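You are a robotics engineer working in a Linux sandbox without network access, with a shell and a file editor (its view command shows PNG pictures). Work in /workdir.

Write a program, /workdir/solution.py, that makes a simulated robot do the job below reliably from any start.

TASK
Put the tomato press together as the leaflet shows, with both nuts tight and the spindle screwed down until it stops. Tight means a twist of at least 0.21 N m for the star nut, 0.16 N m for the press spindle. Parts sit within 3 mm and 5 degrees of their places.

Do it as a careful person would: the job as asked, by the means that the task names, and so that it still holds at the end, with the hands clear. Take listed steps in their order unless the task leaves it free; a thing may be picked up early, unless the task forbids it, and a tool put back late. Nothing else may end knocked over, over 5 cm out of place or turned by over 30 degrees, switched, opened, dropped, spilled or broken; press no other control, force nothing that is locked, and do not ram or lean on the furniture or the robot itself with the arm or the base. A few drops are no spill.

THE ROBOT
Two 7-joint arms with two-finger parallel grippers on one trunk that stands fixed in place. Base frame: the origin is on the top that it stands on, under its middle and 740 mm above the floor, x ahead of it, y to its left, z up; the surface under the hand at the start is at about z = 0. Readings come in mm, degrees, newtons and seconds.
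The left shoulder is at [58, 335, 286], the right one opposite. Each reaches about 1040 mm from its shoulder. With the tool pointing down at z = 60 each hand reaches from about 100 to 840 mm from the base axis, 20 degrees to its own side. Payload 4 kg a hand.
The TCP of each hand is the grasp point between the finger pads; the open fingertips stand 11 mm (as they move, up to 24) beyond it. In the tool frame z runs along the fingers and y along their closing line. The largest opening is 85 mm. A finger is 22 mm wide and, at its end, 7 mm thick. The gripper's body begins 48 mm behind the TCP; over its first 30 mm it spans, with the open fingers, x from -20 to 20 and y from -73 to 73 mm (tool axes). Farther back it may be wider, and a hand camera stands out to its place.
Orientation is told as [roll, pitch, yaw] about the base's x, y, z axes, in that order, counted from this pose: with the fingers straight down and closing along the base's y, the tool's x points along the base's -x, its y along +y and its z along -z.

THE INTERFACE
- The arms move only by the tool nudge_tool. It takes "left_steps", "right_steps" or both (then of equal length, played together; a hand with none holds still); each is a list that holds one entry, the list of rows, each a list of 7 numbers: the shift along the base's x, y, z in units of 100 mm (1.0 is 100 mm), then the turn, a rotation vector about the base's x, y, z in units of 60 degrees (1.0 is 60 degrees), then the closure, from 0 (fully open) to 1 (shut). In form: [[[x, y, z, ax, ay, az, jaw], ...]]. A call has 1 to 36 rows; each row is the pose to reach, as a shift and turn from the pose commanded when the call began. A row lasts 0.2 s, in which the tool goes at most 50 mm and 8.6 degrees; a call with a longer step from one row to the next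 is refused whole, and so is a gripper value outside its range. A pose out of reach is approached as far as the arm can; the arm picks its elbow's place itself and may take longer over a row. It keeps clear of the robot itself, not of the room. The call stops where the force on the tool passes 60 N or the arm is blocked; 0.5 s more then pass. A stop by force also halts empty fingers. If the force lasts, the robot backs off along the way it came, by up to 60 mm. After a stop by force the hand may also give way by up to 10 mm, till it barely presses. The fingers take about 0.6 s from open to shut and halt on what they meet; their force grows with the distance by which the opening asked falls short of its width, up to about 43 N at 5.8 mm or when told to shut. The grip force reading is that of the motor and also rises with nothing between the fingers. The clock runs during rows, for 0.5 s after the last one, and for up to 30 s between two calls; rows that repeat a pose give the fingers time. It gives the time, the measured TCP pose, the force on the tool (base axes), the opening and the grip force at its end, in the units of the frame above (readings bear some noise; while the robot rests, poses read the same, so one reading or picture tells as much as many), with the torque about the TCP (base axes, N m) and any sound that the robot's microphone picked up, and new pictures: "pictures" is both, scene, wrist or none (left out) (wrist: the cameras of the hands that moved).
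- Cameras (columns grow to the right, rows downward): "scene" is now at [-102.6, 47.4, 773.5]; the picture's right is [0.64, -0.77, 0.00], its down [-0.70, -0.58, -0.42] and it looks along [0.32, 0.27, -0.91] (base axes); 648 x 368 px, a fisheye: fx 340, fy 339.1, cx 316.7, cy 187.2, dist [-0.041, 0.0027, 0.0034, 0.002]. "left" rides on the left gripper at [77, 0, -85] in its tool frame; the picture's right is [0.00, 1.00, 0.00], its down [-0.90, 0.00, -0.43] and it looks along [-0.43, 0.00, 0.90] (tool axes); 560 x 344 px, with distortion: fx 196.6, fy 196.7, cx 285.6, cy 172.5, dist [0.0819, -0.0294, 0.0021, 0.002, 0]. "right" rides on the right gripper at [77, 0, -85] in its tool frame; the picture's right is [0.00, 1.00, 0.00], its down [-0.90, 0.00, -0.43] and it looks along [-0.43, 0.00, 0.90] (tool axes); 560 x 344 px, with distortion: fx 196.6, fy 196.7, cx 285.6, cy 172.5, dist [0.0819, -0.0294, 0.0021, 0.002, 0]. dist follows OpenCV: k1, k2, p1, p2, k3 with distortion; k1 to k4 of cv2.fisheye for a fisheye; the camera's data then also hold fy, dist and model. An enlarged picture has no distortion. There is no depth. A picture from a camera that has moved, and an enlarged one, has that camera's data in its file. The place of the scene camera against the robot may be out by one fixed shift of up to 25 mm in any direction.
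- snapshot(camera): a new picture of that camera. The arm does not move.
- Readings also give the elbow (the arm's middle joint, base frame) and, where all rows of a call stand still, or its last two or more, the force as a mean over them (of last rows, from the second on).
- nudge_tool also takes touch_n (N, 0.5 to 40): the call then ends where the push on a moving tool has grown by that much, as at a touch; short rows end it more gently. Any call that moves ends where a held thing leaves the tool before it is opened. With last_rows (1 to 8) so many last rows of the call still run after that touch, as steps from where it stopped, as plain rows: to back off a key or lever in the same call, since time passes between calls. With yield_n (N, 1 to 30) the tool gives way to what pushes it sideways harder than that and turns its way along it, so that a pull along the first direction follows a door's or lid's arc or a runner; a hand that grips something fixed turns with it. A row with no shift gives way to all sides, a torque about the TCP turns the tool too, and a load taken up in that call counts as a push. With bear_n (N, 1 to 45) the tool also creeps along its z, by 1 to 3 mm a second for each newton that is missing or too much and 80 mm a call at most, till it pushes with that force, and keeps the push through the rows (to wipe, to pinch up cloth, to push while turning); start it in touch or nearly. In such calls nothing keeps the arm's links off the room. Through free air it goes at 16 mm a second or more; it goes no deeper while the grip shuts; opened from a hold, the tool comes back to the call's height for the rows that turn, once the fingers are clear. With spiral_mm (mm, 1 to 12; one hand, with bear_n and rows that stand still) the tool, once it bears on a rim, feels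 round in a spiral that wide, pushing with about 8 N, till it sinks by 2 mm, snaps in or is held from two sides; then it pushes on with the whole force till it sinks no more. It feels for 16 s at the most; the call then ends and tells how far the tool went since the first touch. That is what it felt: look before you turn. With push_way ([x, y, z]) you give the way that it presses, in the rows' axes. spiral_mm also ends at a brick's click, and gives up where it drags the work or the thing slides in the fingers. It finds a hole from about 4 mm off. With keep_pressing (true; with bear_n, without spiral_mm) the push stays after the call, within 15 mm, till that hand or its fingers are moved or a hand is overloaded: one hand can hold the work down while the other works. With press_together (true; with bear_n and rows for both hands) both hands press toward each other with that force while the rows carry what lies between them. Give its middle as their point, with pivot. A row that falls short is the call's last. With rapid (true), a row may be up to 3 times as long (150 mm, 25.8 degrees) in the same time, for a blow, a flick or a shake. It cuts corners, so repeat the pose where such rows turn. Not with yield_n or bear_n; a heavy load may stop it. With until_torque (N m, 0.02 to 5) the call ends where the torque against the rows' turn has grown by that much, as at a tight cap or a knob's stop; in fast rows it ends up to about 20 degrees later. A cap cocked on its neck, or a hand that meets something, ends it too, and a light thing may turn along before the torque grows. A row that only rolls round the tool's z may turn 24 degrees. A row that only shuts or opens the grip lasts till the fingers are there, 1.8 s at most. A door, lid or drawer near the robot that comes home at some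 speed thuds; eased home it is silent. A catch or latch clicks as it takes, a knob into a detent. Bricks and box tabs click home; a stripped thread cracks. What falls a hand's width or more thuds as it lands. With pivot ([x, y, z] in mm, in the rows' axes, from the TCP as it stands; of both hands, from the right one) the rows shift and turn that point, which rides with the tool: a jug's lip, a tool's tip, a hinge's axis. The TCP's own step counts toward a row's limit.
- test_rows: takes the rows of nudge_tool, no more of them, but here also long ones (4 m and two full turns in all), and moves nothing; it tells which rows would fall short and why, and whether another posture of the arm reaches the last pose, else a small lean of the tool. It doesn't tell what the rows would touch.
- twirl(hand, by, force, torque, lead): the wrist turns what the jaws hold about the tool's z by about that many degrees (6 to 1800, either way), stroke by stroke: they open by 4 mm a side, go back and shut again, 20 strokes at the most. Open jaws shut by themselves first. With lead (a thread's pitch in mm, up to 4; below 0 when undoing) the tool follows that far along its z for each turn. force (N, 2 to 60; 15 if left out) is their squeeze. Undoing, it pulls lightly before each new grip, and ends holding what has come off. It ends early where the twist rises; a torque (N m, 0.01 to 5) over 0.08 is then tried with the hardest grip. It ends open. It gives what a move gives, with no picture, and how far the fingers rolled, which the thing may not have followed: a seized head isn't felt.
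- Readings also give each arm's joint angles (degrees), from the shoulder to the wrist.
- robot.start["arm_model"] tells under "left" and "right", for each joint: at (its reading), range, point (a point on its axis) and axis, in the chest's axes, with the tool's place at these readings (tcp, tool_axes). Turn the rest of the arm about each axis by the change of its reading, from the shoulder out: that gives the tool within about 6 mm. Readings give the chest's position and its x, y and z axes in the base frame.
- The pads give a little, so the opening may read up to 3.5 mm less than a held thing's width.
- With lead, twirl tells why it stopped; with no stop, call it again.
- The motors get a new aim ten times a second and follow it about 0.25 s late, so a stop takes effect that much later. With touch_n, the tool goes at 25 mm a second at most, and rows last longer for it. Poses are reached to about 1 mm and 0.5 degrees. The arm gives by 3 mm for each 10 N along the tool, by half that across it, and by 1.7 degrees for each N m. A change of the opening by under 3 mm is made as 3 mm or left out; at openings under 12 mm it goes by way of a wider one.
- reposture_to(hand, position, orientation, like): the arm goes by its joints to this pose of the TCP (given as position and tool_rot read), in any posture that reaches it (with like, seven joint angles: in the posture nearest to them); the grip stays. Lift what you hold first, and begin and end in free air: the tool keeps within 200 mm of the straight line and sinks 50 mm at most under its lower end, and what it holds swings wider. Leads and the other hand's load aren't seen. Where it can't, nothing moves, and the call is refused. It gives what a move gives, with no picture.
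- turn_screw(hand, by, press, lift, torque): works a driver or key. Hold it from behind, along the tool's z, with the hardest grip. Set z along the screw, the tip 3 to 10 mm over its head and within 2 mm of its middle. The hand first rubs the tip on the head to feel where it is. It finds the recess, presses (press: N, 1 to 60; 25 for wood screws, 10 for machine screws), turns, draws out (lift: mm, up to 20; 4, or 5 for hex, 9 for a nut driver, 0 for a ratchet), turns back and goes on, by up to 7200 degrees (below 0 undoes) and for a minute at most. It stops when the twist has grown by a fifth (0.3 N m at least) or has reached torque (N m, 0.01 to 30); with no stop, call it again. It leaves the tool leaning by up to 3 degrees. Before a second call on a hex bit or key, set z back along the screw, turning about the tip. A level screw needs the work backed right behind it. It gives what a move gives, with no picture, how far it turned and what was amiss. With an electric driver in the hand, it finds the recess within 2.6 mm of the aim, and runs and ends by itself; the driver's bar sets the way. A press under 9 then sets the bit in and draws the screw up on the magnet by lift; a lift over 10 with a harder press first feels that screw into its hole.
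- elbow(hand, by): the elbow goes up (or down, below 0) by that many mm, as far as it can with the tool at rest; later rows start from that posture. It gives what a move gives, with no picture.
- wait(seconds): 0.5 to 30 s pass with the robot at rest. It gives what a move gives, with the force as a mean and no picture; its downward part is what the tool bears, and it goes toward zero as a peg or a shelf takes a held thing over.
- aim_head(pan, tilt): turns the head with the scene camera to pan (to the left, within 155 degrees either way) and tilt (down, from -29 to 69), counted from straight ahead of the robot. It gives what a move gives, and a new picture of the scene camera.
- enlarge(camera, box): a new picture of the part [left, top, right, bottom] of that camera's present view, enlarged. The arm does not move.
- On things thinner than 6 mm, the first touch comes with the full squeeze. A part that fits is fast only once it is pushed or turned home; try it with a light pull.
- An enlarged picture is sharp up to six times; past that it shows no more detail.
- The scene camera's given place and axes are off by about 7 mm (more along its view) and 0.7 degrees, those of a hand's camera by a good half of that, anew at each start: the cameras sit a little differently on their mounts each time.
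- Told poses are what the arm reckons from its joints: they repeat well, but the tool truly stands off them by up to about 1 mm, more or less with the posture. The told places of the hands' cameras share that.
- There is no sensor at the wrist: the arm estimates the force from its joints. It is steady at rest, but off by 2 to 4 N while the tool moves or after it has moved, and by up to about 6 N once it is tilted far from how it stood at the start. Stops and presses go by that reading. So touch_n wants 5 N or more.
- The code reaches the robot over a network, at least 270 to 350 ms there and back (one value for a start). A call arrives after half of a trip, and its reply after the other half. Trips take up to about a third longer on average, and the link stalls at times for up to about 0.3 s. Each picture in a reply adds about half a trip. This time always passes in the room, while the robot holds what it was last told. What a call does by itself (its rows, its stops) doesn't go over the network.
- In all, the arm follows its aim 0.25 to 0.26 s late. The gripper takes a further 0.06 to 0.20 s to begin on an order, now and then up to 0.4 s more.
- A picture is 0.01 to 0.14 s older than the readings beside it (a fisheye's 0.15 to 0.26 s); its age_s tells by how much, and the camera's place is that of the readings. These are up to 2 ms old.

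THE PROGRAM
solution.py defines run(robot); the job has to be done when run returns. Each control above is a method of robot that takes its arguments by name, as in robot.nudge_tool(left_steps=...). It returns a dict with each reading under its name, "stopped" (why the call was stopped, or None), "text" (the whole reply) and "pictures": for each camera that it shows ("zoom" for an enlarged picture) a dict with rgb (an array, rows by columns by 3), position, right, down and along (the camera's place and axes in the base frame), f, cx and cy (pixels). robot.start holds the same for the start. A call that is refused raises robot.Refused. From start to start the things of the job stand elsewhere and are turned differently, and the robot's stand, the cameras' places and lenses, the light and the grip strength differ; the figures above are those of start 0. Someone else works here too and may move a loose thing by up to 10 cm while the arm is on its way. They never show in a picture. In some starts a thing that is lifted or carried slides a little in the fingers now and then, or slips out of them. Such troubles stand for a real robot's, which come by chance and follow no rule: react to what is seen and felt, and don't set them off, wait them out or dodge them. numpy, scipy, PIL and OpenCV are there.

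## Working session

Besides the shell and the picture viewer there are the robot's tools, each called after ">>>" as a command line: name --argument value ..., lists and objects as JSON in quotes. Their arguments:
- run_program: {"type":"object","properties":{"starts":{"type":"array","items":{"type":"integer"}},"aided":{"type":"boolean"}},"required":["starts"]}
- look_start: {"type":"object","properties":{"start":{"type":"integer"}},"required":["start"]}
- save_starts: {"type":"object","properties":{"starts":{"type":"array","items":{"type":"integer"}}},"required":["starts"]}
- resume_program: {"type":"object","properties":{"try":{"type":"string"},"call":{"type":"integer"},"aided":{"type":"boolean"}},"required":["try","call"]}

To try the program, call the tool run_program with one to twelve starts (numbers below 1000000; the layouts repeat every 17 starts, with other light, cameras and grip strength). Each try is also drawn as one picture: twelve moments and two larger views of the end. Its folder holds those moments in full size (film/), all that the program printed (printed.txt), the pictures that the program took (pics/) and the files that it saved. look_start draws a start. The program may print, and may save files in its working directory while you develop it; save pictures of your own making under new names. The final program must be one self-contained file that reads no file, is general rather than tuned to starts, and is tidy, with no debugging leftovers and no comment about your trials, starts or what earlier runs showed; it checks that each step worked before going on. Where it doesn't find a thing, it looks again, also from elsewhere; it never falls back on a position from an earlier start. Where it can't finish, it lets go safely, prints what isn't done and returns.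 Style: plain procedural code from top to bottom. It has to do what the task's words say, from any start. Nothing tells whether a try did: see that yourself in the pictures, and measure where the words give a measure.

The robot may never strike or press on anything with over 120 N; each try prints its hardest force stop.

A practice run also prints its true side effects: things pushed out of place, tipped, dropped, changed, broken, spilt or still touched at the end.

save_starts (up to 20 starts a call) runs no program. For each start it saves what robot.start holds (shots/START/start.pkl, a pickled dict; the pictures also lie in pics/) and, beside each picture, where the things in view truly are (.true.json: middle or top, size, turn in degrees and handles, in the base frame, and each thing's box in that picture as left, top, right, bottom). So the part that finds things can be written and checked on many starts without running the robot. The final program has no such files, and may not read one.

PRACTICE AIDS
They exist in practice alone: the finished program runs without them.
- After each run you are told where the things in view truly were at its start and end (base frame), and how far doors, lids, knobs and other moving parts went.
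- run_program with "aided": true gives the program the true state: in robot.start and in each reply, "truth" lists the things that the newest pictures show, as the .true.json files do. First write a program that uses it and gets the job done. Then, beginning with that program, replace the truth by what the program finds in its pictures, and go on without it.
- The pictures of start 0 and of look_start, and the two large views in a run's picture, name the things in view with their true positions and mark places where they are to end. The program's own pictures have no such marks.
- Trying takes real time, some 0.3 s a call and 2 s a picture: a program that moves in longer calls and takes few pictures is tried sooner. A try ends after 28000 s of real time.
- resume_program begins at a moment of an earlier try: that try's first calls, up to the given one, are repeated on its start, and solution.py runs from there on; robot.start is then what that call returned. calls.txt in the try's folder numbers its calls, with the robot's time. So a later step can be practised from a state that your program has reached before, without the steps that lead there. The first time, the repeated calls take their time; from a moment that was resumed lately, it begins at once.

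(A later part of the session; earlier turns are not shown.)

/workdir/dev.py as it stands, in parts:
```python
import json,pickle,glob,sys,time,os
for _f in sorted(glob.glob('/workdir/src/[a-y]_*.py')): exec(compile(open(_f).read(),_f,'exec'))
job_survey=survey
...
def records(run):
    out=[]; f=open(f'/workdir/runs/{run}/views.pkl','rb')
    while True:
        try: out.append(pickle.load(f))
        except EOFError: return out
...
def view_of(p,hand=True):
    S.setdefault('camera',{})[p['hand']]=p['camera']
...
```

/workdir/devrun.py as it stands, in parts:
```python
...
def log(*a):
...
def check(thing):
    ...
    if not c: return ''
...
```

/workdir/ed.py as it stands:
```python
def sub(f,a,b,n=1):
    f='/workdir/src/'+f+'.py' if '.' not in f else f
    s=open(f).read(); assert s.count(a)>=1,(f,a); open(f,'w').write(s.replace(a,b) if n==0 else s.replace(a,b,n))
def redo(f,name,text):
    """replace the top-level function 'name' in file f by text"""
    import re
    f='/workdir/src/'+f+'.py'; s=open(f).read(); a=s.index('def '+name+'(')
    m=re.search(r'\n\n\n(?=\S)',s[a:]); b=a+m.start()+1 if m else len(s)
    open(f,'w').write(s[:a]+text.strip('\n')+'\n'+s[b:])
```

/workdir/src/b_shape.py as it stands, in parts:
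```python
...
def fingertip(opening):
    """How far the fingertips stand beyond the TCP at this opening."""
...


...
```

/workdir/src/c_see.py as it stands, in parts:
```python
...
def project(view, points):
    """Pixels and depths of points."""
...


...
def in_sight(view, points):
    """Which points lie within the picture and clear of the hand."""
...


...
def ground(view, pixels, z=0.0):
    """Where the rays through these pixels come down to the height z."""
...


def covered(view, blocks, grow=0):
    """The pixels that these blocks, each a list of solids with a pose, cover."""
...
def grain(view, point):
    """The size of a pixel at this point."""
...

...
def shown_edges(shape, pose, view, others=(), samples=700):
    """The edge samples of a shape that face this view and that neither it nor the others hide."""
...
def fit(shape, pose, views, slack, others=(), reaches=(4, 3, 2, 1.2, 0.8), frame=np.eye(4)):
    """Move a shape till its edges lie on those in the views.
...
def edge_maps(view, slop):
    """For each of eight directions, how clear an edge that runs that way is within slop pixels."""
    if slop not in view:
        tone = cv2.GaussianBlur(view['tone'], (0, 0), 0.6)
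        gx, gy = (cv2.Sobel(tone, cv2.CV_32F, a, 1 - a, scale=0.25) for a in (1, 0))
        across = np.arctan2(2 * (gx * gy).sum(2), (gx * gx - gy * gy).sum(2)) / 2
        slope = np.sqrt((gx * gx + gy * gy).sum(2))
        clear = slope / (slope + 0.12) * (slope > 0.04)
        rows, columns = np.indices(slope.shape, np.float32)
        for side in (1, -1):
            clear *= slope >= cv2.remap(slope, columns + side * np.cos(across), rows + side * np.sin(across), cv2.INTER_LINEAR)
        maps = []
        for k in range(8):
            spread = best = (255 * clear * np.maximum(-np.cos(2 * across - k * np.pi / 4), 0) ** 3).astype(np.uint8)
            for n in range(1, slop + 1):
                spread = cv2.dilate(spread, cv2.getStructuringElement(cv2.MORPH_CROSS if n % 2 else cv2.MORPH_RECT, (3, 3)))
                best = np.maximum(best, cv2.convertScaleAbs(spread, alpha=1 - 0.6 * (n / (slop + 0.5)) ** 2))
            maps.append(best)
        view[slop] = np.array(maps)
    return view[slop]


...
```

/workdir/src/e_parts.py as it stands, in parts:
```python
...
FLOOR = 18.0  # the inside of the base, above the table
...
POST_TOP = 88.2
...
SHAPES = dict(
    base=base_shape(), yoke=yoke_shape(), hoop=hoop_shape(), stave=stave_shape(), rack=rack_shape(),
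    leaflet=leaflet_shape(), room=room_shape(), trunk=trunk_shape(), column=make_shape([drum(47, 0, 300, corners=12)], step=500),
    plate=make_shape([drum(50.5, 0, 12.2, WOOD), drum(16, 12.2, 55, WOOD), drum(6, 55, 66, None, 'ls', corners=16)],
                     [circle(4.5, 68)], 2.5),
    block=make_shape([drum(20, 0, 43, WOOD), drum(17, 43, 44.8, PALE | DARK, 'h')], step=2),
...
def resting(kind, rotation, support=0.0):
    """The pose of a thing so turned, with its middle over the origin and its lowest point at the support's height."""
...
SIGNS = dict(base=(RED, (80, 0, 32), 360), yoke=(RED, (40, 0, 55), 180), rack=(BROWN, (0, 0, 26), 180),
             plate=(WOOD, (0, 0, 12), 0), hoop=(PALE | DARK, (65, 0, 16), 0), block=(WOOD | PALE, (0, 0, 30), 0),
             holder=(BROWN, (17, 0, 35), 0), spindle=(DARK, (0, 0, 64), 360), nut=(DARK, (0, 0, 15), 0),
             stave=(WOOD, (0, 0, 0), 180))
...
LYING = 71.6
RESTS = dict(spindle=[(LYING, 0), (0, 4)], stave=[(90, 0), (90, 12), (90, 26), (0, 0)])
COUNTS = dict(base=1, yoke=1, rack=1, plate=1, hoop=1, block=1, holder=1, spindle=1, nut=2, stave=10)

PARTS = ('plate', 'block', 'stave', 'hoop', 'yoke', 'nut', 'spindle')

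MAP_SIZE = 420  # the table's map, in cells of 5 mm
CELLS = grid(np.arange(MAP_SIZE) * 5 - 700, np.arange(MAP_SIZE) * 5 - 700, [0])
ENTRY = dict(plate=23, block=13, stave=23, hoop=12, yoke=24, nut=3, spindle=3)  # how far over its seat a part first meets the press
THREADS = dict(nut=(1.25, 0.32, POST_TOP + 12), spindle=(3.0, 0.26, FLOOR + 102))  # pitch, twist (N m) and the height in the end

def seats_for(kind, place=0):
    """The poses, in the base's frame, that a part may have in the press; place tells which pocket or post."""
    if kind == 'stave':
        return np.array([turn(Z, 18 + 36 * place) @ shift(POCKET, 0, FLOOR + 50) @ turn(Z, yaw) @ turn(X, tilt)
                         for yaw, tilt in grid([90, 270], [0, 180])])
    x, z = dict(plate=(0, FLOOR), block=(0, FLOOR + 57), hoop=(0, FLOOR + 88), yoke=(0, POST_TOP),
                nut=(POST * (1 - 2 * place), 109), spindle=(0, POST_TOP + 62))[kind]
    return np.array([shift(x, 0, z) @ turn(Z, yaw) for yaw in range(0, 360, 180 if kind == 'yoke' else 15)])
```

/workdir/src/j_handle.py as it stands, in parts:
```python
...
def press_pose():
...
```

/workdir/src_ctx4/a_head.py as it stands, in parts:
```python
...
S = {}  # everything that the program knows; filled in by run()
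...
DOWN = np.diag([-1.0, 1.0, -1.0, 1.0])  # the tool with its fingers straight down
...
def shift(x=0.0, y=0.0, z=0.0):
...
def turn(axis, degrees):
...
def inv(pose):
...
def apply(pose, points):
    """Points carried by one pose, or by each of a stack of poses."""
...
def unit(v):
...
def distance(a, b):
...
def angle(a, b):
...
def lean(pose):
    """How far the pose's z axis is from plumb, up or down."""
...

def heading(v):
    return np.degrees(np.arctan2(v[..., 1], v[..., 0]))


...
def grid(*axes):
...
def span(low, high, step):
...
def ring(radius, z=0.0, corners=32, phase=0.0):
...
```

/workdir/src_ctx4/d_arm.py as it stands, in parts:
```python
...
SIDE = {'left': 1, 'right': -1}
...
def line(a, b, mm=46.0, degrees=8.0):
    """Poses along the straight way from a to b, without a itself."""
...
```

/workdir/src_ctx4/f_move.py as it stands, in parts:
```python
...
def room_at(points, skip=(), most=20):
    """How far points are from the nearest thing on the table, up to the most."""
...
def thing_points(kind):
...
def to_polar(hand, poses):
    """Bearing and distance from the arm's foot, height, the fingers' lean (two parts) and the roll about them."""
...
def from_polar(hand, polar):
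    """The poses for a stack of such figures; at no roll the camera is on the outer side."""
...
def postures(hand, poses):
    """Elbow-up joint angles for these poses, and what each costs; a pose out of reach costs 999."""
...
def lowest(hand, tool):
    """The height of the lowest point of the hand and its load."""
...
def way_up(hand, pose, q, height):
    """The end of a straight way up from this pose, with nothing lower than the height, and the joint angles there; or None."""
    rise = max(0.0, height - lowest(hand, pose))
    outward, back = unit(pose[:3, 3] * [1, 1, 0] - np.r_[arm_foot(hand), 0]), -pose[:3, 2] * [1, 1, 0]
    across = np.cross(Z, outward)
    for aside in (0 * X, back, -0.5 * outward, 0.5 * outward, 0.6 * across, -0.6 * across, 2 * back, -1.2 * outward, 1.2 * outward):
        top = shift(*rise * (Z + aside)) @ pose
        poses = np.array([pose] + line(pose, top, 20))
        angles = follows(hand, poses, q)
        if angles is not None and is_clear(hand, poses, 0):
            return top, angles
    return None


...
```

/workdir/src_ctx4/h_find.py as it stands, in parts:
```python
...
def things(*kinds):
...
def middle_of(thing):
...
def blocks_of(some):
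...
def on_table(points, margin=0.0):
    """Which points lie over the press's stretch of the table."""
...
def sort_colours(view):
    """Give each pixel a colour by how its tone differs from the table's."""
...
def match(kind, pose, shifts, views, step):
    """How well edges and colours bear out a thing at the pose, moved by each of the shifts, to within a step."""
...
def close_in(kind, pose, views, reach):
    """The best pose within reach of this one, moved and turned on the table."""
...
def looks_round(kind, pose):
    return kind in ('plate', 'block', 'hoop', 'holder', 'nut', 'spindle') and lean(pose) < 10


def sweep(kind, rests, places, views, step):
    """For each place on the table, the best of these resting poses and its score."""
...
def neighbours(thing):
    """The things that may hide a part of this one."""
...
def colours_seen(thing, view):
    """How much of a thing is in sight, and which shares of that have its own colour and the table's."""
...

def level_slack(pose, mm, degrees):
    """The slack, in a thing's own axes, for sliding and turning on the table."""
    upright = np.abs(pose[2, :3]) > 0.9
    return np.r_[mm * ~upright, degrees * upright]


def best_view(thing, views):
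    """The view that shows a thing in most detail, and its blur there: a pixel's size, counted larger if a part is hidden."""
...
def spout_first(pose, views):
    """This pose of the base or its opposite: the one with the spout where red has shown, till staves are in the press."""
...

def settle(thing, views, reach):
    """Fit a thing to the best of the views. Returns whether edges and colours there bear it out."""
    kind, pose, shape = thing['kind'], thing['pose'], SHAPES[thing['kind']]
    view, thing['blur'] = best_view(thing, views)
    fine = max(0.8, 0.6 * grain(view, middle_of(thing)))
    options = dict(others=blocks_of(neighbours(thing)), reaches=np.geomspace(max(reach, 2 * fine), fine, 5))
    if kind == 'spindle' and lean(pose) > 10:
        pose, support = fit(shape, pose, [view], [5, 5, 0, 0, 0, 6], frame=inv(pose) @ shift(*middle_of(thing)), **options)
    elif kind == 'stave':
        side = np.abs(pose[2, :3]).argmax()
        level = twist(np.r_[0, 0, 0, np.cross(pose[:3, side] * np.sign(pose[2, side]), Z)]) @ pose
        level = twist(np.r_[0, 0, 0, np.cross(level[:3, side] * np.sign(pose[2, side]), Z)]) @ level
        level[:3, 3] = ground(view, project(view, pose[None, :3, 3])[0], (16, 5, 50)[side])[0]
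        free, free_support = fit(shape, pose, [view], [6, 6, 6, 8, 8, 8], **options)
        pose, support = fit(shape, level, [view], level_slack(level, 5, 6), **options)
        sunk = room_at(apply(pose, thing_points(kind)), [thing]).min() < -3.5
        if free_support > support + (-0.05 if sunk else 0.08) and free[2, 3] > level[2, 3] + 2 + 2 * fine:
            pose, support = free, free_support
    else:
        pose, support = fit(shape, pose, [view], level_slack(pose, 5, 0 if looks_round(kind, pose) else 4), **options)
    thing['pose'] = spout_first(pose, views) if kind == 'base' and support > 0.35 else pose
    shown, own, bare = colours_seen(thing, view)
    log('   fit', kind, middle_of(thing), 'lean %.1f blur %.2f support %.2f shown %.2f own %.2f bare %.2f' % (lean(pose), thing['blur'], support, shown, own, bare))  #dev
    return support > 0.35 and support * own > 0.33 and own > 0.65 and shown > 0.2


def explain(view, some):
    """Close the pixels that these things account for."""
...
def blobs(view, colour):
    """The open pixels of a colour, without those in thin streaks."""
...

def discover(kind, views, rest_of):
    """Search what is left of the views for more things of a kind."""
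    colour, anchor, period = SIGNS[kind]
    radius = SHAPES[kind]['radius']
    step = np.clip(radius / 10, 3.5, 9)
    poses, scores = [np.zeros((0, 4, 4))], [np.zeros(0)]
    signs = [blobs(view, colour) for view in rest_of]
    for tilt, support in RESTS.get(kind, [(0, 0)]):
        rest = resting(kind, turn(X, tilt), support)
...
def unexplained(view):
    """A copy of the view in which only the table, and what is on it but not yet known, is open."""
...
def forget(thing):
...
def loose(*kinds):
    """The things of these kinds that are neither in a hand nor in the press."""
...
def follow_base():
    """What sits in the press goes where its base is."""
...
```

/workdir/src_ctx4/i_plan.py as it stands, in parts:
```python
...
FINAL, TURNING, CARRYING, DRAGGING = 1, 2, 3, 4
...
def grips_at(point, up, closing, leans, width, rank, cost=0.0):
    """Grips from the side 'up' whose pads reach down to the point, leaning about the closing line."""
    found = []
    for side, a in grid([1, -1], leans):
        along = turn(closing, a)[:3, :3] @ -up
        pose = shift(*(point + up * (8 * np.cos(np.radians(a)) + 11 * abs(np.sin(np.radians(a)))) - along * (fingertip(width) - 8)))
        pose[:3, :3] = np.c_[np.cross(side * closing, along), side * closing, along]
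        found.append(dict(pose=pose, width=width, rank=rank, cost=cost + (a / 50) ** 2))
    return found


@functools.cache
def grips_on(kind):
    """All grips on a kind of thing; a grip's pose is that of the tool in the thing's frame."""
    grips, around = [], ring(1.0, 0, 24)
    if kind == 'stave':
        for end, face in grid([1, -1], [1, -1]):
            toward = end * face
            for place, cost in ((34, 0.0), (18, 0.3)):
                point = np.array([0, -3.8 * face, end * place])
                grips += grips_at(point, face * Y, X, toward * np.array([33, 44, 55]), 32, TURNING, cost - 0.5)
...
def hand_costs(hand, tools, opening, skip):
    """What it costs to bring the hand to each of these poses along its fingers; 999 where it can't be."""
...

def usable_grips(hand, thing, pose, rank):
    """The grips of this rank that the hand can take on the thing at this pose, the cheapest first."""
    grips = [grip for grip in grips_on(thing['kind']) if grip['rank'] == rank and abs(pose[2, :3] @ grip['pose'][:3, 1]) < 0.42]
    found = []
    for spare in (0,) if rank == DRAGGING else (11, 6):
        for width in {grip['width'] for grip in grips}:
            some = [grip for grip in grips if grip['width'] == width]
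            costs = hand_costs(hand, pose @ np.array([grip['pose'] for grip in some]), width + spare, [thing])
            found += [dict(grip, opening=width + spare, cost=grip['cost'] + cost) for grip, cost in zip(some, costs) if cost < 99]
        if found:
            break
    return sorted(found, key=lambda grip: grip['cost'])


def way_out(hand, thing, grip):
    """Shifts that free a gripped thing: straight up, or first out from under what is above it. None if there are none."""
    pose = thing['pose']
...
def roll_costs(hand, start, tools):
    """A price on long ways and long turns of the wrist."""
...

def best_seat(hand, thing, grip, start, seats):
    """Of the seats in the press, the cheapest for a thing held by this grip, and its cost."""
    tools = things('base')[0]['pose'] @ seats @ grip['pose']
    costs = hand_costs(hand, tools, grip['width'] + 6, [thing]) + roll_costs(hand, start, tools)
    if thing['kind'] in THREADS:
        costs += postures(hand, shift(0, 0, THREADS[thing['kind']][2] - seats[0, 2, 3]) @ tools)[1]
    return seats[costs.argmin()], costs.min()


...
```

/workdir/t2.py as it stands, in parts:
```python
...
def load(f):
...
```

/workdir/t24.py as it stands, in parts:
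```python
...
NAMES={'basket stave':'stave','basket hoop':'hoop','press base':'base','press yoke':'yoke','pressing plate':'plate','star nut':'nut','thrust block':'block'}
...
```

```bash
cd /workdir && sed -i "s#glob.glob('/workdir/src/\[a-y\]_\*.py')#glob.glob('/workdir/'+os.environ.get('SRC','src')+'/[a-y]_*.py')#" dev.py && (SRC=src_ctx4 python3 t24.py 0 1 2 3 4 5 6 7 8 > /tmp/o1 & SRC=src_ctx4 python3 t24.py 9 10 11 12 13 14 15 16 > /tmp/o2; wait; cat /tmp/o1 /tmp/o2 | sed 's/.*\] *-\?[0-9.]* [12] {/{/')
cat > t52.py <<'E'
# 'sits' pictures: fitted offset against truth
from dev import *
import collections
def sit_fit(view,thing):
    slack = [2, 2, 2, 1, 1, 1] if thing['kind'] in THREADS else [3, 3, 3, 2, 2, 2]
    return max((fit(SHAPES[thing['kind']], shift(0, 0, up) @ thing['pose'], [view], slack, blocks_of(neighbours(thing)))
                         for up in (0, 4, 8)), key=lambda each: each[1] - 0.01 * distance(each[0], thing['pose']))
if not os.path.exists('sits.pkl'):
    out=[]
    for d in sorted(glob.glob('runs/013_start*')):
        out+=[dict(p,run=d[5:]) for p in records(d[5:]) if p['tag']=='sits']
    pickle.dump(out,open('sits.pkl','wb'))
E=collections.defaultdict(list)
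for n,p in enumerate(pickle.load(open('sits.pkl','rb'))):
    S['things']=p['things']; th=[t for t in p['things'] if 'seat' in t][-1]; v=view_of(p)
    pose,sup=sit_fit(v,th); B=press_pose() if 0 else things('base')[0]['pose']
    c=[t for t in p['truth'] if NAMES.get(t['name'])==th['kind']]
    t=min(c,key=lambda t:np.linalg.norm(np.array(t['centre'])-middle_of(th))) if c else None
    tr=np.array(t['centre'])-middle_of(th) if t else np.zeros(3)
    if np.linalg.norm(tr)>40: tr=np.zeros(3)
    est=middle_of(dict(th,pose=pose))-middle_of(th)
    E[th['kind']].append(np.r_[est,tr,lean(pose),sup])
    if np.abs(est).max()>2.5 or np.abs(tr).max()>2.5 or sup<0.5 or lean(pose)>3: print(n,p['run'][9:],int(p['t']),th['kind'],E[th['kind']][-1].round(1),t and t['tilt'])
for k,e in E.items(): e=np.array(e); print(k,len(e),e.mean(0).round(1),e.std(0).round(1),e[:,-1].min().round(2))
E
python3 t52.py
```

```text
{'yoke': 0} ['stave@[315, 952, 10]:[0, -6, 8]', 'yoke@[197, 1166, 32]:none']
{} ['stave@[716, 390, 14]:[7, 0, -9]']
{} []
{} []
{} ['stave@[419, 399, 30]:[2, -1, -12]']
{} []
{} []
{} []
{'stave': 9} ['stave@[310, 771, 5]:[6, -21, 0]', 'stave@[317, 740, 15]:[-1, 10, -10]']
{} ['stave@[131, 969, 5]:[-3, -11, 13]', 'stave@[111, 873, 5]:[-2, -5, 12]']
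{} []
{} ['stave@[421, 824, 10]:[0, -7, 8]']
{'nut': 1} ['nut@[52, 445, 11]:[71, 134, 0]']
{} ['stave@[203, 1143, 5]:[-1, -11, 0]', 'stave@[53, 858, 5]:[2, -11, 15]']
{'nut': 1} []
{'holder': 0} []
{} []
0 17 125 plate [-0.8 -0.5  2.7 -0.3 -0.6  1.5  0.2  0.8] 0
13 18 127 plate [ 0.2 -1.2  3.8 -1.  -0.2  1.4  0.3  0.8] 0
18 18 419 stave [-0.2  2.3  2.6 -1.  -0.1  0.1  1.   0.9] 0
29 18 1742 spindle [ 0.  -0.2  4.6  0.   0.   0.   0.1  0.6] None
44 20 1468 nut [-3.   1.1  4.8  0.   0.   0.   0.3  0.8] 0
46 20 1942 spindle [ 0.4 -0.2  4.7  0.   0.   0.   0.2  0.6] None
47 21 125 plate [ 0.3 -0.2  0.9 -0.3 -0.6  2.   0.1  0.4] 0
75 23 89 plate [0.1 0.6 2.6 0.5 0.8 1.7 0.5 0.7] 0
81 23 797 stave [ 0.4  1.4  3.3 -1.  -0.4  0.7  0.3  0.8] 0
107 26 106 plate [0.5 0.2 3.  0.5 1.4 1.8 0.5 0.7] 0
109 26 421 stave [-0.3 -0.2  1.3  0.   0.   0.   0.5  0.2] 90
119 28 519 stave [ 0.2  1.7  2.6 -1.5  0.7  1.6  0.7  0.9] 0
128 29 100 plate [0.8 0.6 2.8 0.5 0.9 1.9 0.2 0.7] 0
144 29 1922 spindle [-0.1  0.3  5.5  0.   0.   0.   0.1  0.7] None
160 30 1718 nut [ 0.5 -1.7  3.2  0.8 -0.7  0.3  0.2  0.9] 0
plate 12 [ 0.1 -0.2  2.3  0.3  0.   1.8  0.4  0.7] [0.5 0.6 0.8 0.8 0.9 0.2 0.3 0.1] 0.44
block 12 [ 0.1 -0.   0.9  0.1 -0.1  1.2  0.2  0.9] [0.4 0.5 0.4 0.6 0.6 0.3 0.2 0. ] 0.86
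stave 114 [0.1 0.2 0.9 0.1 0.1 0.5 0.4 0.9] [0.5 0.5 0.5 0.6 0.6 0.4 0.3 0.1] 0.19
hoop 11 [ 0.2 -0.3 -0.5 -0.2 -0.3 -1.8  0.3  1. ] [0.3 0.4 0.2 0.5 0.6 0.3 0.2 0. ] 0.92
yoke 10 [0.6 0.2 0.3 0.8 0.6 0.  0.4 0.9] [0.6 0.3 0.6 0.6 0.6 0.3 0.3 0. ] 0.84
nut 15 [-0.3  0.   1.2 -0.   0.   0.4  0.2  0.9] [1.  0.7 1.2 0.5 0.5 0.6 0.1 0. ] 0.83
spindle 5 [ 0.2 -0.   3.6  0.   0.   0.   0.2  0.6] [0.2 0.5 1.6 0.  0.  0.  0.1 0. ] 0.57
```

```bash
cd /workdir && grep -h "STOPPED\|REFUSED" runs/013_start*/log.txt | grep -v "left the tool\|torque asked" | cut -c1-260 | awk '{$1=""; print}' | sed 's/[0-9]\+/N/g' | sort | uniq -c | sort -rn | head -20; grep -h -A6 "STEP nut 0" runs/013_start24/log.txt >/dev/null; grep -v "fit \|pic " runs/013_start24/log.txt | awk '/STEP nut 0/{f=1} f' | cut -c1-100,200-420 | head -24;  grep -v "fit \|pic " runs/013_start22/log.txt | awk '/STEP yoke 0/{f=1} f' | cut -c1-100,200-520 | head -16
```

```text
     19  STOPPED nudge_tool stopped in row N (left hand): it sank and bears again, or is held from two sides; the commanded pose is now the measured one
      5  STOPPED twirl the grip shut on nothing
      1  REFUSED reposture_to it found no way there; nothing moved
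1454 STEP nut 0 cpu 68
1464  pick nut left [325.6  62.6  11. ] aim None lean 0.0 open 40 TRUE-est [ 0.4  0.4 -0. ] yaw -116
1467   feel  [ 0.5  0.3 -0.4] [-0.2  0.4  1.6]
1468   gap 27.5 [-0.2  0.3  2.1] [ 0.5  0.4 -0.2]
1470   lifted 27.5 [-0.3  0.2 -0.9] [-0.02, -0.02, -0.2]
1472   load nut [ 1.5 -0.1 -4.4] [-0.  0.  0.] support 0.68 TRUE-est [-1.5 -1.7 -2.8] yaw -98.0 tilt
1472   base [0.2 0.9 0.3] [0.  0.  0.1] -0.1 support 0.85 TRUE-est [ 1.3 -1.2  0. ] yaw -135.0 tilt 
1477   feel  [ 0.2  0.9 -0.6] [-2.1  0.5  1.2]
1477   load nut [ 0.   0.  -0.1] [-0.  0.  0.] support 0.67 TRUE-est [-1.3 -0.8 -2.4] yaw -97.0 tilt
1477   base [-0.2 -0.5 -0.1] [ 0.  -0.  -0.1] -0.2 support 0.94 TRUE-est [ 1.5 -0.6  0.1] yaw -135.0
1480   feel stopped in row 2  [-0.3 -0.1 12. ] [-0.5  0.7  0. ]
1480   seat height 6.0
1487   STOPPED nudge_tool stopped in row 3 (left hand): it sank and bears again, or is held from two
1487   spiral ool went since the first touch: [2.2, 0.8, -4.5] | chest position: [0.0, 0.1, 285.9] |topped in row 3 (left hand): it sank and bears again, or is held from two sides; the commanded pose is now the measured one [-1.7  1.   1.4]
1554   twirl 1, 703.9] | chest position: [0.0, 0.1, 285.9] | chest axes: [[1.0, 0.0, 0.0], [0.0, 1.08 197.5 137. ] [-26.7  55.3 -96.9 129.2  58.2  73.6 175.2] [-0.14, -0.14, 0.01]
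1627   twirl .1, 703.9] | chest position: [0.0, 0.1, 285.9] | chest axes: [[1.0, 0.0, 0.0], [0.0, 1.9 197.5 135.4] [-26.5  55.8 -96.9 129.3  58.7  73.8 175.3] [0.12, -0.22, -0.02]
1665   STOPPED twirl the twist at the wrist rose to the torque asked for
1665   twirl 0, 0.0, 0.0], [0.0, 1.0, 0.0], [0.0, 0.0, 1.0]] | head pan, tilt: [-4.1, 68.8] | finger198.  134.4] [-19.5  24.5 -61.2 129.3  31.6  43.4  69.5] [0.27, 0.08, -0.2]
1668   sits [0.1 0.1 0.2] [ 0.1  0.  -0. ] support 0.77 TRUE-est [ 0.3  0.5 -0. ] yaw -111.0 tilt 0 
1668 STEP nut 1 cpu 70
1668   by joints 3 [-28.  20. -69. 125.  24.  50.  77.] [13. 31. -0. 96.  0. 53. 62.]
1680  pick nut left [514.7 220.7  11. ] aim None lean 0.0 open 40 TRUE-est [-210.7  -22.7  100. ] ya
1683   feel  [ 0.5 -0.3 -0.1] [-1.6 -0.5  2.1]
1684   gap 27.5 [-1.3 -0.3  1.8] [ 0.7 -0.3 -0.2]
1591 STEP yoke 0 cpu 54
1591   by joints 2 [-27.  16.  13. 116.  -5.  48. 133.] [-99.  41.  -2.  78.  -5.  75. -21.]
1605  pick yoke left [ 50.7 767.8  32. ] aim None lean 15.0 open 33.6 TRUE-est [0.3 1.2 0. ] yaw -60
1609   feel  [ 0.5  0.  -0.2] [-2.3 -0.4  3.1]
1610   gap 21.9 [-3.2 -0.3  2.7] [0.2 0.2 0.2]
1612   lifted 21.9 [-1.8 -0.3 -4.3] [0.22, -0.08, -0.06]
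1617   load yoke [-0.8 -0.1  0.7] [ 0.  -0.5 -0.1] support 0.81 TRUE-est [0.8 1.1 0.4] yaw -90.0 til
1617   base [ 0.2 -0.2  0.1] [-0.  -0.  -0.3] 0.0 support 0.77 TRUE-est [ 1.6 -0.1 -0.1] yaw -90.0 t
1621   feel  [-0.2 -0.2 -0.4] [ 0.3 -1.4 -1.7]
1621   load yoke [-0.  -0.   0.2] [ 0.1 -0.   0. ] support 0.76 TRUE-est [0.8 2.3 0.3] yaw -90.0 til
1621   base [-0.4 -0.7 -0.3] [ 0.  -0.  -0.4] -0.3 support 0.73 TRUE-est [1.9 0.6 0.3] yaw -90.0 til
1625   feel stopped in row 3  [ 0.2  0.2 29.4] [-2.3 -0.8  0.9]
1625   seat height 23.6
1629   STOPPED nudge_tool stopped in row 3 (left hand): it sank and bears again, or is held from two
1629   spiral ol went since the first touch: [1.5, -5.4, -9.0] | chest position: [0.1, 0.0, 285.8] |topped in row 3 (left hand): it sank and bears again, or is held from two sides; the commanded pose is now the measured one [ 3.   1.6 13.3]
1631   feel stopped in row 2  [ 0.2 -0.1 19.3] [-1.5 -0.7 -0.4]
```

```bash
cd /workdir && cp -r src src_ctx5 && cat > e4.py <<'E'
from ed import *
# ---- parts
sub('e_parts', "hoop=(0, FLOOR + 88)", "hoop=(0, FLOOR + 86)")
sub('e_parts', "THREADS = dict(nut=(1.25, 0.32, POST_TOP + 12), spindle=(3.0, 0.26, FLOOR + 102))  # pitch, twist (N m) and the height in the end",
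"""# the thread's pitch, the twist (N m) that leaves it safely tight, the part's height in the end and that of the fingertips that turn it
THREADS = dict(nut=dict(pitch=1.25, torque=0.32, end=POST_TOP + 12, tips=107), spindle=dict(pitch=4.0, torque=0.26, end=FLOOR + 107.5, tips=180))""")
sub('e_parts', "COUNTS = dict(", """# the tilts at which a part may come to rest on the bare table after a fall
TOPPLED = dict(plate=[0, 129], block=[0, 90, 180], stave=[0, 90, 180], hoop=[0], yoke=[0, 86], nut=[0, 54, 90, 180], spindle=[LYING, 180])
ROUND = ('plate', 'block', 'hoop', 'holder', 'nut', 'spindle')
COUNTS = dict(""")
sub('e_parts', "PARTS = ('plate', 'block', 'stave', 'hoop', 'yoke', 'nut', 'spindle')\n\n", "")
# ---- moving
sub('f_move', "    rise = max(0.0, height - lowest(hand, pose))\n", "    rise = height - lowest(hand, pose)\n    if rise <= 0:\n        return pose, q\n")
# ---- finding
sub('h_find', "return kind in ('plate', 'block', 'hoop', 'holder', 'nut', 'spindle') and lean(pose) < 10", "return kind in ROUND and lean(pose) < 10")
redo('h_find', 'level_slack', '''
def levelled(thing, view):
    """The nearest pose in which a part rests on the bare table, with its middle at the same place in the view."""
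    kind, pose = thing['kind'], thing['pose']
    spins = np.arange(0, 360, dict(stave=90, yoke=180).get(kind, 5))
    ups = np.array([(pose @ turn(Z, spin) @ turn(X, -tilt))[:3, 2] for spin, tilt in grid(spins, TOPPLED[kind])])
    up = ups[ups[:, 2].argmax()]
    rest = resting(kind, turn(unit(np.cross(up, Z)), np.degrees(np.arccos(min(up[2], 1)))) @ pose)
    place = ground(view, project(view, middle_of(thing)[None])[0], middle_of(dict(thing, pose=rest))[2])[0]
    return shift(*place[:2]) @ rest
''')
redo('h_find', 'settle', '''
def settle(thing, views, reach):
    """Fit a thing to the best of the views. Returns whether edges and colours there bear it out."""
    kind, shape = thing['kind'], SHAPES[thing['kind']]
    view, thing['blur'] = best_view(thing, views)
    fine = max(0.8, 0.6 * grain(view, middle_of(thing)))
    options = dict(others=blocks_of(neighbours(thing)), reaches=np.geomspace(max(reach, 2 * fine), fine, 5))
    may_lean = kind == 'stave' or thing.get('fallen')
    pose = levelled(thing, view) if may_lean else thing['pose']
    pose, support = fit(shape, pose, [view], [5, 5, 0, 0, 0, 0 if looks_round(kind, pose) else 5],
                        frame=inv(pose) @ shift(*middle_of(dict(thing, pose=pose))), **options)
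    if may_lean:
        free, free_support = fit(shape, thing['pose'], [view], [6, 6, 6, 8, 8, 8], frame=shift(*shape['middle']), **options)
        sunk = room_at(apply(pose, thing_points(kind)), [thing]).min() < -3.5
        raised = apply(free, shape['middle'][None])[0, 2] > apply(pose, shape['middle'][None])[0, 2] + 2 + 2 * fine
        if free_support > support + (-0.05 if sunk else 0.08) and raised:
            pose, support = free, free_support
    thing['pose'] = spout_first(pose, views) if kind == 'base' and support > 0.35 else pose
    shown, own, bare = colours_seen(thing, view)
    thing.update(support=support, likeness=support * own)
    log('   fit', kind, middle_of(thing), 'tilt %.1f blur %.2f support %.2f shown %.2f own %.2f bare %.2f' % (tilt_of(pose), thing['blur'], support, shown, own, bare))  #dev
    return support > 0.35 and support * own > 0.33 and own > 0.65 and shown > 0.2
''')
sub('a_head', "def heading(v):", '''def tilt_of(pose):
    """How far the pose's z axis is from straight up."""
    return np.degrees(np.arccos(np.clip(pose[..., 2, 2], -1, 1)))


def heading(v):''')
redo('h_find', 'discover', '''
def search_step(kind):
    return np.clip(SHAPES[kind]['radius'] / 10, 3.5, 9)


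def guesses(kind, rests, propped, rest_of):
    """Poses that a thing may have where its colour shows, with their scores; it has a propped pose only next to another thing."""
    colour, anchor, period = SIGNS[kind]
    radius, step = SHAPES[kind]['radius'], search_step(kind)
    poses, scores = [np.zeros((0, 4, 4))], [np.zeros(0)]
    signs = [blobs(view, colour) for view in rest_of]
    for n, rest in enumerate(rests + propped):
        x, y, z = apply(rest, np.array([anchor], float))[0]
        places = np.vstack([ground(view, pixels, z) for view, pixels in zip(rest_of, signs)])
        places = np.unique(np.round(places[on_table(places, 5)] / step) @ [1, 1j, 0]) * step
        places = np.c_[places.real, places.imag, 0 * places.real]
        if n >= len(rests) and len(places):
            places = places[room_at(places + z * Z, most=radius + 20) < radius + 10]
        if len(places) > 3:
            yaws = [0] if looks_round(kind, rest) else span(0, 360 if propped else period, np.degrees(1.6 * step / radius))[1:]
            found = sweep(kind, [turn(Z, a) @ shift(-x, -y) @ rest for a in yaws], places, rest_of, step)
            poses, scores = poses + [found[0]], scores + [found[1]]
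    return np.vstack(poses), np.concatenate(scores)


def discover(kind, views, rest_of):
    """Search what is left of the views for more things of a kind."""
    anchor, step = np.array([SIGNS[kind][1]], float), search_step(kind)
    poses, scores = guesses(kind, [resting(kind, turn(X, tilt), support) for tilt, support in RESTS.get(kind, [(0, 0)])], [], rest_of)
    for _ in range(3 * COUNTS[kind] + 1):
        if not len(scores) or scores.max() < 0.1 or len(things(kind)) >= COUNTS[kind]:
            break
        guess = poses[scores.argmax()]
        scores[(distance(poses, guess) < 3 * step) & (angle(poses, guess) < 25)] = 0
        pose, score = close_in(kind, guess, rest_of, step)
        thing = dict(kind=kind, pose=pose)
        if score > 0.15 and settle(thing, views, step):
            log('   new', kind, 'score %.2f' % score)  #dev
            S['things'].append(thing)
            points = apply(poses, anchor)[:, 0]
            before = np.sum([in_sight(view, points) for view in rest_of], 0)
            for view in rest_of:
                explain(view, [thing])
            scores *= np.sum([in_sight(view, points) for view in rest_of], 0) > 0.5 * before


def discover_fallen(kind, views, rest_of):
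    """Search what is left of the views for a part that may lie in any way, on the table or on other things."""
    step = search_step(kind)
    rests = [turn(X, tilt) for tilt in TOPPLED[kind]] + [turn(Y, 90)] * (kind == 'stave')
    if kind == 'yoke':
        propped = [turn(Y, pitch) @ turn(X, roll) for pitch, roll in grid(span(0, 24, 6), span(-90, 90, 30))]
    elif kind == 'stave':
        propped = [turn(X, tilt) @ turn(Z, spin) for tilt, spin in grid(span(6, 90, 12), span(0, 150, 30))]
    else:
        propped = [turn(X, tilt) for tilt in span(0, 180, 15)]
    poses, scores = guesses(kind, [resting(kind, rest) for rest in rests],
                            [resting(kind, rest, support) for rest in propped for support in (0, 30, 75, 120)], rest_of)
    found = []
    for _ in range(24):
        if not len(scores) or scores.max() < 0.1:
            break
        guess = poses[scores.argmax()]
        scores[(distance(poses, guess) < 3 * step) & (angle(poses, guess) < 20)] = 0
        thing = dict(kind=kind, pose=close_in(kind, guess, rest_of, step)[0], fallen=True)
        if settle(thing, views, step) and settle(thing, views, step / 2) and thing['support'] > 0.5:
            found.append(thing)
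    if found:
        S['things'].append(max(found, key=lambda thing: thing['likeness'] - middle_of(thing)[2] / 2000))
        log('   fallen', kind, middle_of(S['things'][-1]), tilt_of(S['things'][-1]['pose']), S['things'][-1]['support'], check(S['things'][-1]))  #dev
        for view in rest_of:
            explain(view, S['things'][-1:])
''')
redo('h_find', 'notice', '''
def recheck(views, wanted):
    """Fit the loose things anew where the views cast doubt on them or show them better, and forget those that they don't bear out.

    Returns the forgotten things that may be there all the same.
    """
    unsure = []
    for thing in sorted(loose(*COUNTS), key=lambda thing: -middle_of(thing)[2]):
        view, blur = best_view(thing, views)
        shown, own, bare = colours_seen(thing, view)
        before = dict(thing)
        doubt = (blur < 0.8 * thing['blur'] or bare > 0.15 or own < 0.6) and not (thing['kind'] == 'base' and S['seated'])
        if shown < 0.25 or not (thing is wanted or doubt):
            continue
        borne_out = bare < 0.6 and (settle(thing, [view], np.clip(3 * thing['blur'], 3, 9)) or thing['support'] > 0.7 + bare / 3)
        if not borne_out or thing is wanted and thing.get('fallen') and thing['support'] < 0.55:
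            thing.update(before)
            if blur < 2.5 or bare > 0.6:
                log('   gone', thing['kind'], middle_of(thing), 'shown %.2f own %.2f bare %.2f' % (shown, own, bare))  #dev
                forget(thing)
                unsure += [thing] * int(bare < 0.45 and thing is not wanted)
    return unsure


def notice(views, wanted=None, fallen=None):
    """Bring the things up to date with these views; the wanted one is fitted anew in any case, and one kind may have fallen."""
    for view in views:
        sort_colours(view)
    unsure = recheck(views, wanted)
    kept = list(S['things'])
    follow_base()
    if not things('base'):
        discover('base', views, [unexplained(view) for view in views])
        follow_base()
    missing = [kind for kind in COUNTS if len(things(kind)) < COUNTS[kind] and kind != 'base' and (things('base') or not S['seated'])]
    rest_of = [unexplained(view) for view in views] if missing else []
    for kind in missing:
        if kind == fallen:
            discover_fallen(kind, views, rest_of)
        discover(kind, views, rest_of)
    for thing in unsure:
        new = [other for other in things(thing['kind']) if all(other is not old for old in kept)]
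        if len(things(thing['kind'])) < COUNTS[thing['kind']] and all(np.linalg.norm(middle_of(other) - middle_of(thing)) > 45 for other in new):
            S['things'].append(thing)
            kept.append(thing)
    follow_base()
''')
E
python3 e4.py && grep -n "PARTS\|level_slack" src/*.py
```

```text
src/i_plan.py:209:        if other['kind'] in PARTS and other['kind'] != thing['kind'] and 'seat' not in other:
```

```bash
cd /workdir && cat > e5.py <<'E'
from ed import *
sub('c_see', "        clear = slope / (slope + 0.12) * (slope > 0.04)\n", "        clear = slope / (slope + 0.12) * (slope > 0.04) * view.get('fresh', 1)\n")
redo('h_find', 'discover_fallen', '''
def unexplained_on_press(view):
    """Like unexplained, but the press stays open, and only those of its edges count that its parts don't account for."""
    press = things('base') + S['seated']
    rest = {key: value for key, value in view.items() if isinstance(key, str)}
    rest['open'] = unexplained(view)['open'] | view['open'] & covered(view, blocks_of(press), 6)
    rest['fresh'] = np.ones(view['open'].shape, np.uint8)
    for thing in press:
        shape, width = SHAPES[thing['kind']], 2 + int(2 / grain(view, middle_of(thing)))
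        index = shown_edges(shape, thing['pose'], view, blocks_of(neighbours(thing)), 2000)
        ends = [project(view, apply(thing['pose'], shape['points'][index] + mm * shape['along'][index]))[0] for mm in (-2, 2)]
        cv2.polylines(rest['fresh'], np.round(np.stack(ends, 1)).astype(np.int32), False, 0, width)
    explain(rest, loose('stave', 'plate', 'block'))
    return rest


def discover_fallen(kind, views):
    """Search the views for parts of a kind that may lie in any way, on the table or on other things."""
    step, rest_of = search_step(kind), [unexplained_on_press(view) for view in views]
    rests = [turn(X, tilt) for tilt in TOPPLED[kind]] + [turn(Y, 90)] * (kind == 'stave')
    if kind == 'yoke':
        propped = [turn(Y, pitch) @ turn(X, roll) for pitch, roll in grid(span(0, 24, 6), span(-90, 90, 30))]
    elif kind == 'stave':
        propped = [turn(X, tilt) @ turn(Z, spin) for tilt, spin in grid(span(6, 90, 12), span(0, 150, 30))]
    else:
        propped = [turn(X, tilt) for tilt in span(0, 180, 15)]
    poses, scores = guesses(kind, [resting(kind, rest) for rest in rests],
                            [resting(kind, rest, support) for rest in propped for support in (0, 28, 70, 115)], rest_of)
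    best = np.argsort(-scores)[:3000]
    poses, scores = poses[best], scores[best]
    if len(best):
        scores *= np.percentile(room_at(apply(poses, thing_points(kind)[::3])), 15, axis=1) > -4
    found = []
    while len(scores) and scores.max() > 0.1 and len(found) < 30:
        thing = dict(kind=kind, pose=close_in(kind, poses[scores.argmax()], rest_of, step)[0], fallen=True)
        scores[(distance(poses, poses[scores.argmax()]) < 3 * step) & (angle(poses, poses[scores.argmax()]) < 20)] = 0
        likely = settle(thing, views, step) and settle(thing, views, step / 2) and thing['support'] > 0.5
        found.append((likely * thing['likeness'] * match(kind, thing['pose'], np.zeros((1, 3)), rest_of, 1.5)[0], thing))
        log('      cand', found[-1][0] * 100)  #dev
    for score, thing in sorted(found, key=lambda each: -each[0]):
        points = apply(thing['pose'], thing_points(kind))
        if (score > 0.1 and len(things(kind)) < COUNTS[kind] and np.percentile(room_at(points), 5) > -3
                and max(in_sight(view, points).mean() for view in rest_of) > 0.6):
            log('   fallen', kind, middle_of(thing), tilt_of(thing['pose']), '%.2f %.2f' % (thing['support'], score), check(thing))  #dev
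            S['things'].append(thing)
            for view in rest_of:
                explain(view, [thing])
''')
sub('h_find', """    missing = [kind for kind in COUNTS if len""", """    if fallen and len(things(fallen)) < COUNTS[fallen]:
        discover_fallen(fallen, views)
    missing = [kind for kind in COUNTS if len""")
sub('h_find', """        if kind == fallen:
            discover_fallen(kind, views, rest_of)
""", "")

# ---- planning
sub('i_plan', "other['kind'] in PARTS", "other['kind'] in TOPPLED")
redo('i_plan', 'grips_on', '''
def stave_grips():
    grips = []
    for end, face in grid([1, -1], [1, -1]):
        for place, cost in ((34, 0.0), (18, 0.3)):
            for up, closing, depth, width in ((Y, X, -3.8, 32), (X, Y, -9, 10)):
                point = depth * face * up + end * place * Z
                toward = -np.cross(face * up, end * Z) @ closing * -1
                grips += grips_at(point, face * up, closing, toward * np.array([33, 44, 55]), width, TURNING, cost - 0.5)
                grips += grips_at(point, face * up, closing, toward * np.array([-30, -15, 0, 18]), width, CARRYING, 0.5 - cost)
    for end in (1, -1):
        for place, closing, width in ((0, Z, 36), (0, X, 2), (25, Z, 2), (-25, Z, 2), (25, X, 2), (-25, X, 2)):
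            grips += grips_at(np.array([0, 6 * end, place]), end * Y, closing, [0, 25, -25, 45, -45], width, DRAGGING, abs(place) / 25 - width / 60)
        grips += grips_at(28 * end * Z, end * Z, Y, [0, 15, -15], 10, FINAL)
        grips += grips_at(28 * end * Z, end * Z, Y, [35, -35], 10, CARRYING)
        grips += grips_at(28 * end * Z, end * Z, X, [0, 20, -20, 40, -40], 32, CARRYING)
    return grips


def yoke_grips():
    """A skew grip rolls the yoke flat against the pads, so it then holds it like the level one."""
    grips = []
    for side in (1, -1):
        grips += grips_at(np.array([30 * side, 0, 38]), Z, Y, [0, 15, -15], 22.6, FINAL)
        grips += grips_at(np.array([116 * side, 0, 1.2]), Z, X, [50, -50, 58, -58], 70, TURNING)
        for x in (30, 62):
            level = grips_at(np.array([x * side, 0, 38]), Z, Y, [0, 20, -20, 40, -40], 22.6, CARRYING, x / 30)
            grips += level + [dict(grip, pose=shift(0, 0, 48) @ turn(X, a) @ shift(0, 0, -48) @ grip['pose'], width=26, cost=grip['cost'] + abs(a) / 6)
                              for grip in level for a in (12, -12, 21, -21)]
    return grips


def round_grips(kind, closing):
    """The grips on a round part with this closing line."""
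    if kind == 'hoop':
        return [grip for side in (1, -1) for leans, rank in (([0], FINAL), ([25, -25], CARRYING))
                for grip in grips_at(64.7 * side * closing + 4 * Z, Z, closing, leans, 19.5, rank)]
    # how deep the pads reach, from the top (1) or from the bottom (-1), with which leans, and the width there
    table = dict(plate=[(24, 1, [0, 20], 32, FINAL), (24, 1, [40], 32, CARRYING), (24, 1, [65, 75], 32, TURNING)],
                 block=[(16, 1, [0, 20], 40, FINAL), (10, 1, [40, 52], 40, TURNING), (35, -1, [40, 52, 75], 40, CARRYING)],
                 nut=[(10, 1, [0], 29, FINAL), (6, 1, [15], 29, CARRYING), (3, 1, [30, 45], 29, TURNING), (21, -1, [45, 75], 29, CARRYING)],
                 spindle=[(56, 1, [0], 53, FINAL), (72, -1, [50, 60], 53, TURNING)])
    return [grip for height, side, leans, width, rank in table[kind]
            for grip in grips_at(height * Z, side * Z, closing, sorted({*leans, *np.negative(leans)}), width, rank)]


@functools.cache
def grips_on(kind):
    """All grips on a kind of part. A grip's pose is that of the tool in the part's frame."""
    if kind in ('stave', 'yoke'):
        return stave_grips() if kind == 'stave' else yoke_grips()
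    grips = [grip for closing in ring(1.0, 0, 24)[:12] for grip in round_grips(kind, closing)]
    if kind == 'spindle':
        up = turn(X, -LYING)[:3, 2]
        level = (grips_at(64.4 * Z - 8 * up, up, X, [-40, -20, 0, 20, 40], 53, CARRYING)
                 + grips_at(33 * Z - 9 * up, up, X, [-40, -20, 0, 20, 40], 12, CARRYING, 1))
        grips += [dict(grip, pose=turn(Z, a) @ grip['pose'], hold=turn(Z, a) @ grip['pose'], cost=grip['cost'] + abs(a) / 25)
                  for grip in level for a in (0, 24, -24)]
    return grips
''')
sub('i_plan', "@functools.cache\ndef stave_grips", "def stave_grips")
sub('i_plan', "toward = -np.cross(face * up, end * Z) @ closing * -1", "toward = np.cross(face * up, end * Z) @ closing")
sub('i_plan', "found.append(dict(pose=pose, width=width", "found.append(dict(pose=pose, hold=pose, width=width")
sub('i_plan', "A grip's pose is that of the tool in the part's frame.", "A grip's pose is that of the tool in the part's frame as it closes, its hold that afterward.")
redo('i_plan', 'usable_grips', '''
def usable_grips(hand, thing, pose, rank):
    """The grips of this rank that the hand can take on the thing at this pose, the cheapest first."""
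    spin = turn(Z, heading(pose[2, :3]) - 90 if thing['kind'] in ROUND and lean(pose) > 10 else 0)
    grips = [dict(grip, pose=spin @ grip['pose'], hold=spin @ grip['hold']) for grip in grips_on(thing['kind']) if grip['rank'] == rank]
    skews = [abs(pose[2, :3] @ grip['pose'][:3, 1]) for grip in grips]
    found = []
    for spare, most in [(0, 0.42)] if rank == DRAGGING else [(11, 0.42), (6, 0.8 if thing.get('fallen') else 0.42)]:
        for width in {grip['width'] for grip, skew in zip(grips, skews) if skew < most}:
            some = [grip for grip, skew in zip(grips, skews) if skew < most and grip['width'] == width]
            costs = hand_costs(hand, pose @ np.array([grip['pose'] for grip in some]), width + spare, [thing])
            found += [dict(grip, opening=width + spare, cost=grip['cost'] + cost) for grip, cost in zip(some, costs) if cost < 99]
        if found:
            break
    return sorted(found, key=lambda grip: grip['cost'])
''')
redo('i_plan', 'best_seat', '''
def wound_back(hand, kind, place, roll=TWIRL_ROLL):
    """The tool plumb over this place, low around a threaded part, and rolled so that it has room to screw it in."""
    bearing, reach = to_polar(hand, shift(*place) @ DOWN)[:2]
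    width = grips_on(kind)[0]['width']
    return from_polar(hand, [[bearing, reach, THREADS[kind]['tips'] + fingertip(width), 0, 0, roll]])[0]


def seat_costs(hand, kind, hold, width, seats, skip):
    """What it costs the hand to set a part, so held, on each of these seats in the press."""
    tools = press_pose() @ seats @ hold
    costs = hand_costs(hand, tools, width + 6, skip)
    if kind in THREADS:
        strokes = np.array([wound_back(hand, kind, (press_pose() @ seats[0])[:3, 3], roll) for roll in (TWIRL_ROLL, -TWIRL_ROLL)])
        costs += postures(hand, strokes)[1].max() + np.abs(to_polar(hand, tools)[:, 5] - TWIRL_ROLL) / 100
    return costs


def best_seat(hand, thing, grip, start, seats):
    """Of the seats in the press, the cheapest for a thing held by this grip, and its cost."""
    costs = seat_costs(hand, thing['kind'], grip['hold'], grip['width'], seats, [thing]) + roll_costs(hand, start, press_pose() @ seats @ grip['hold'])
    return seats[costs.argmin()], costs.min()


def make_aim(kind, seats):
    """What a step's plans work toward: the seats, the hand that is to mount the part, and what each of its holds costs there."""
    holds = {hold_key(grip): grip for grip in grips_on(kind) if grip['rank'] == FINAL}
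    aims = []
    for hand in SIDE:
        costs = {key: seat_costs(hand, kind, grip['hold'], grip['width'], seats, loose(kind)).min() for key, grip in holds.items()}
        aims.append(dict(seats=seats, fitter=hand, costs=costs, cost=min(costs[key] + holds[key]['cost'] for key in holds) + 4 * (hand == 'right')))
        if aims[0]['cost'] < 4:
            break
    return min(aims, key=lambda aim: aim['cost'])


def hold_key(grip):
    """What a grip has in common with those that differ only by a turn about the part's own axis."""
    return tuple(np.round(grip['hold'][2], 1))
''')
E
python3 e5.py && sed -n '/^def free_spots/,$p' src/i_plan.py | head -5
```

```text
def free_spots(thing):
    """Bare places on the table near the left arm, and the room around each."""
    spots = np.r_[arm_foot('left'), 0] + np.vstack([ring(r, 0, int(r / 5.5)) for r in span(230, 680, 35)])
    spots = spots[on_table(spots, 70)]
    room = np.min([room_at(spots + z * Z, [thing], 110) for z in (4, 45, 100)], 0)
```

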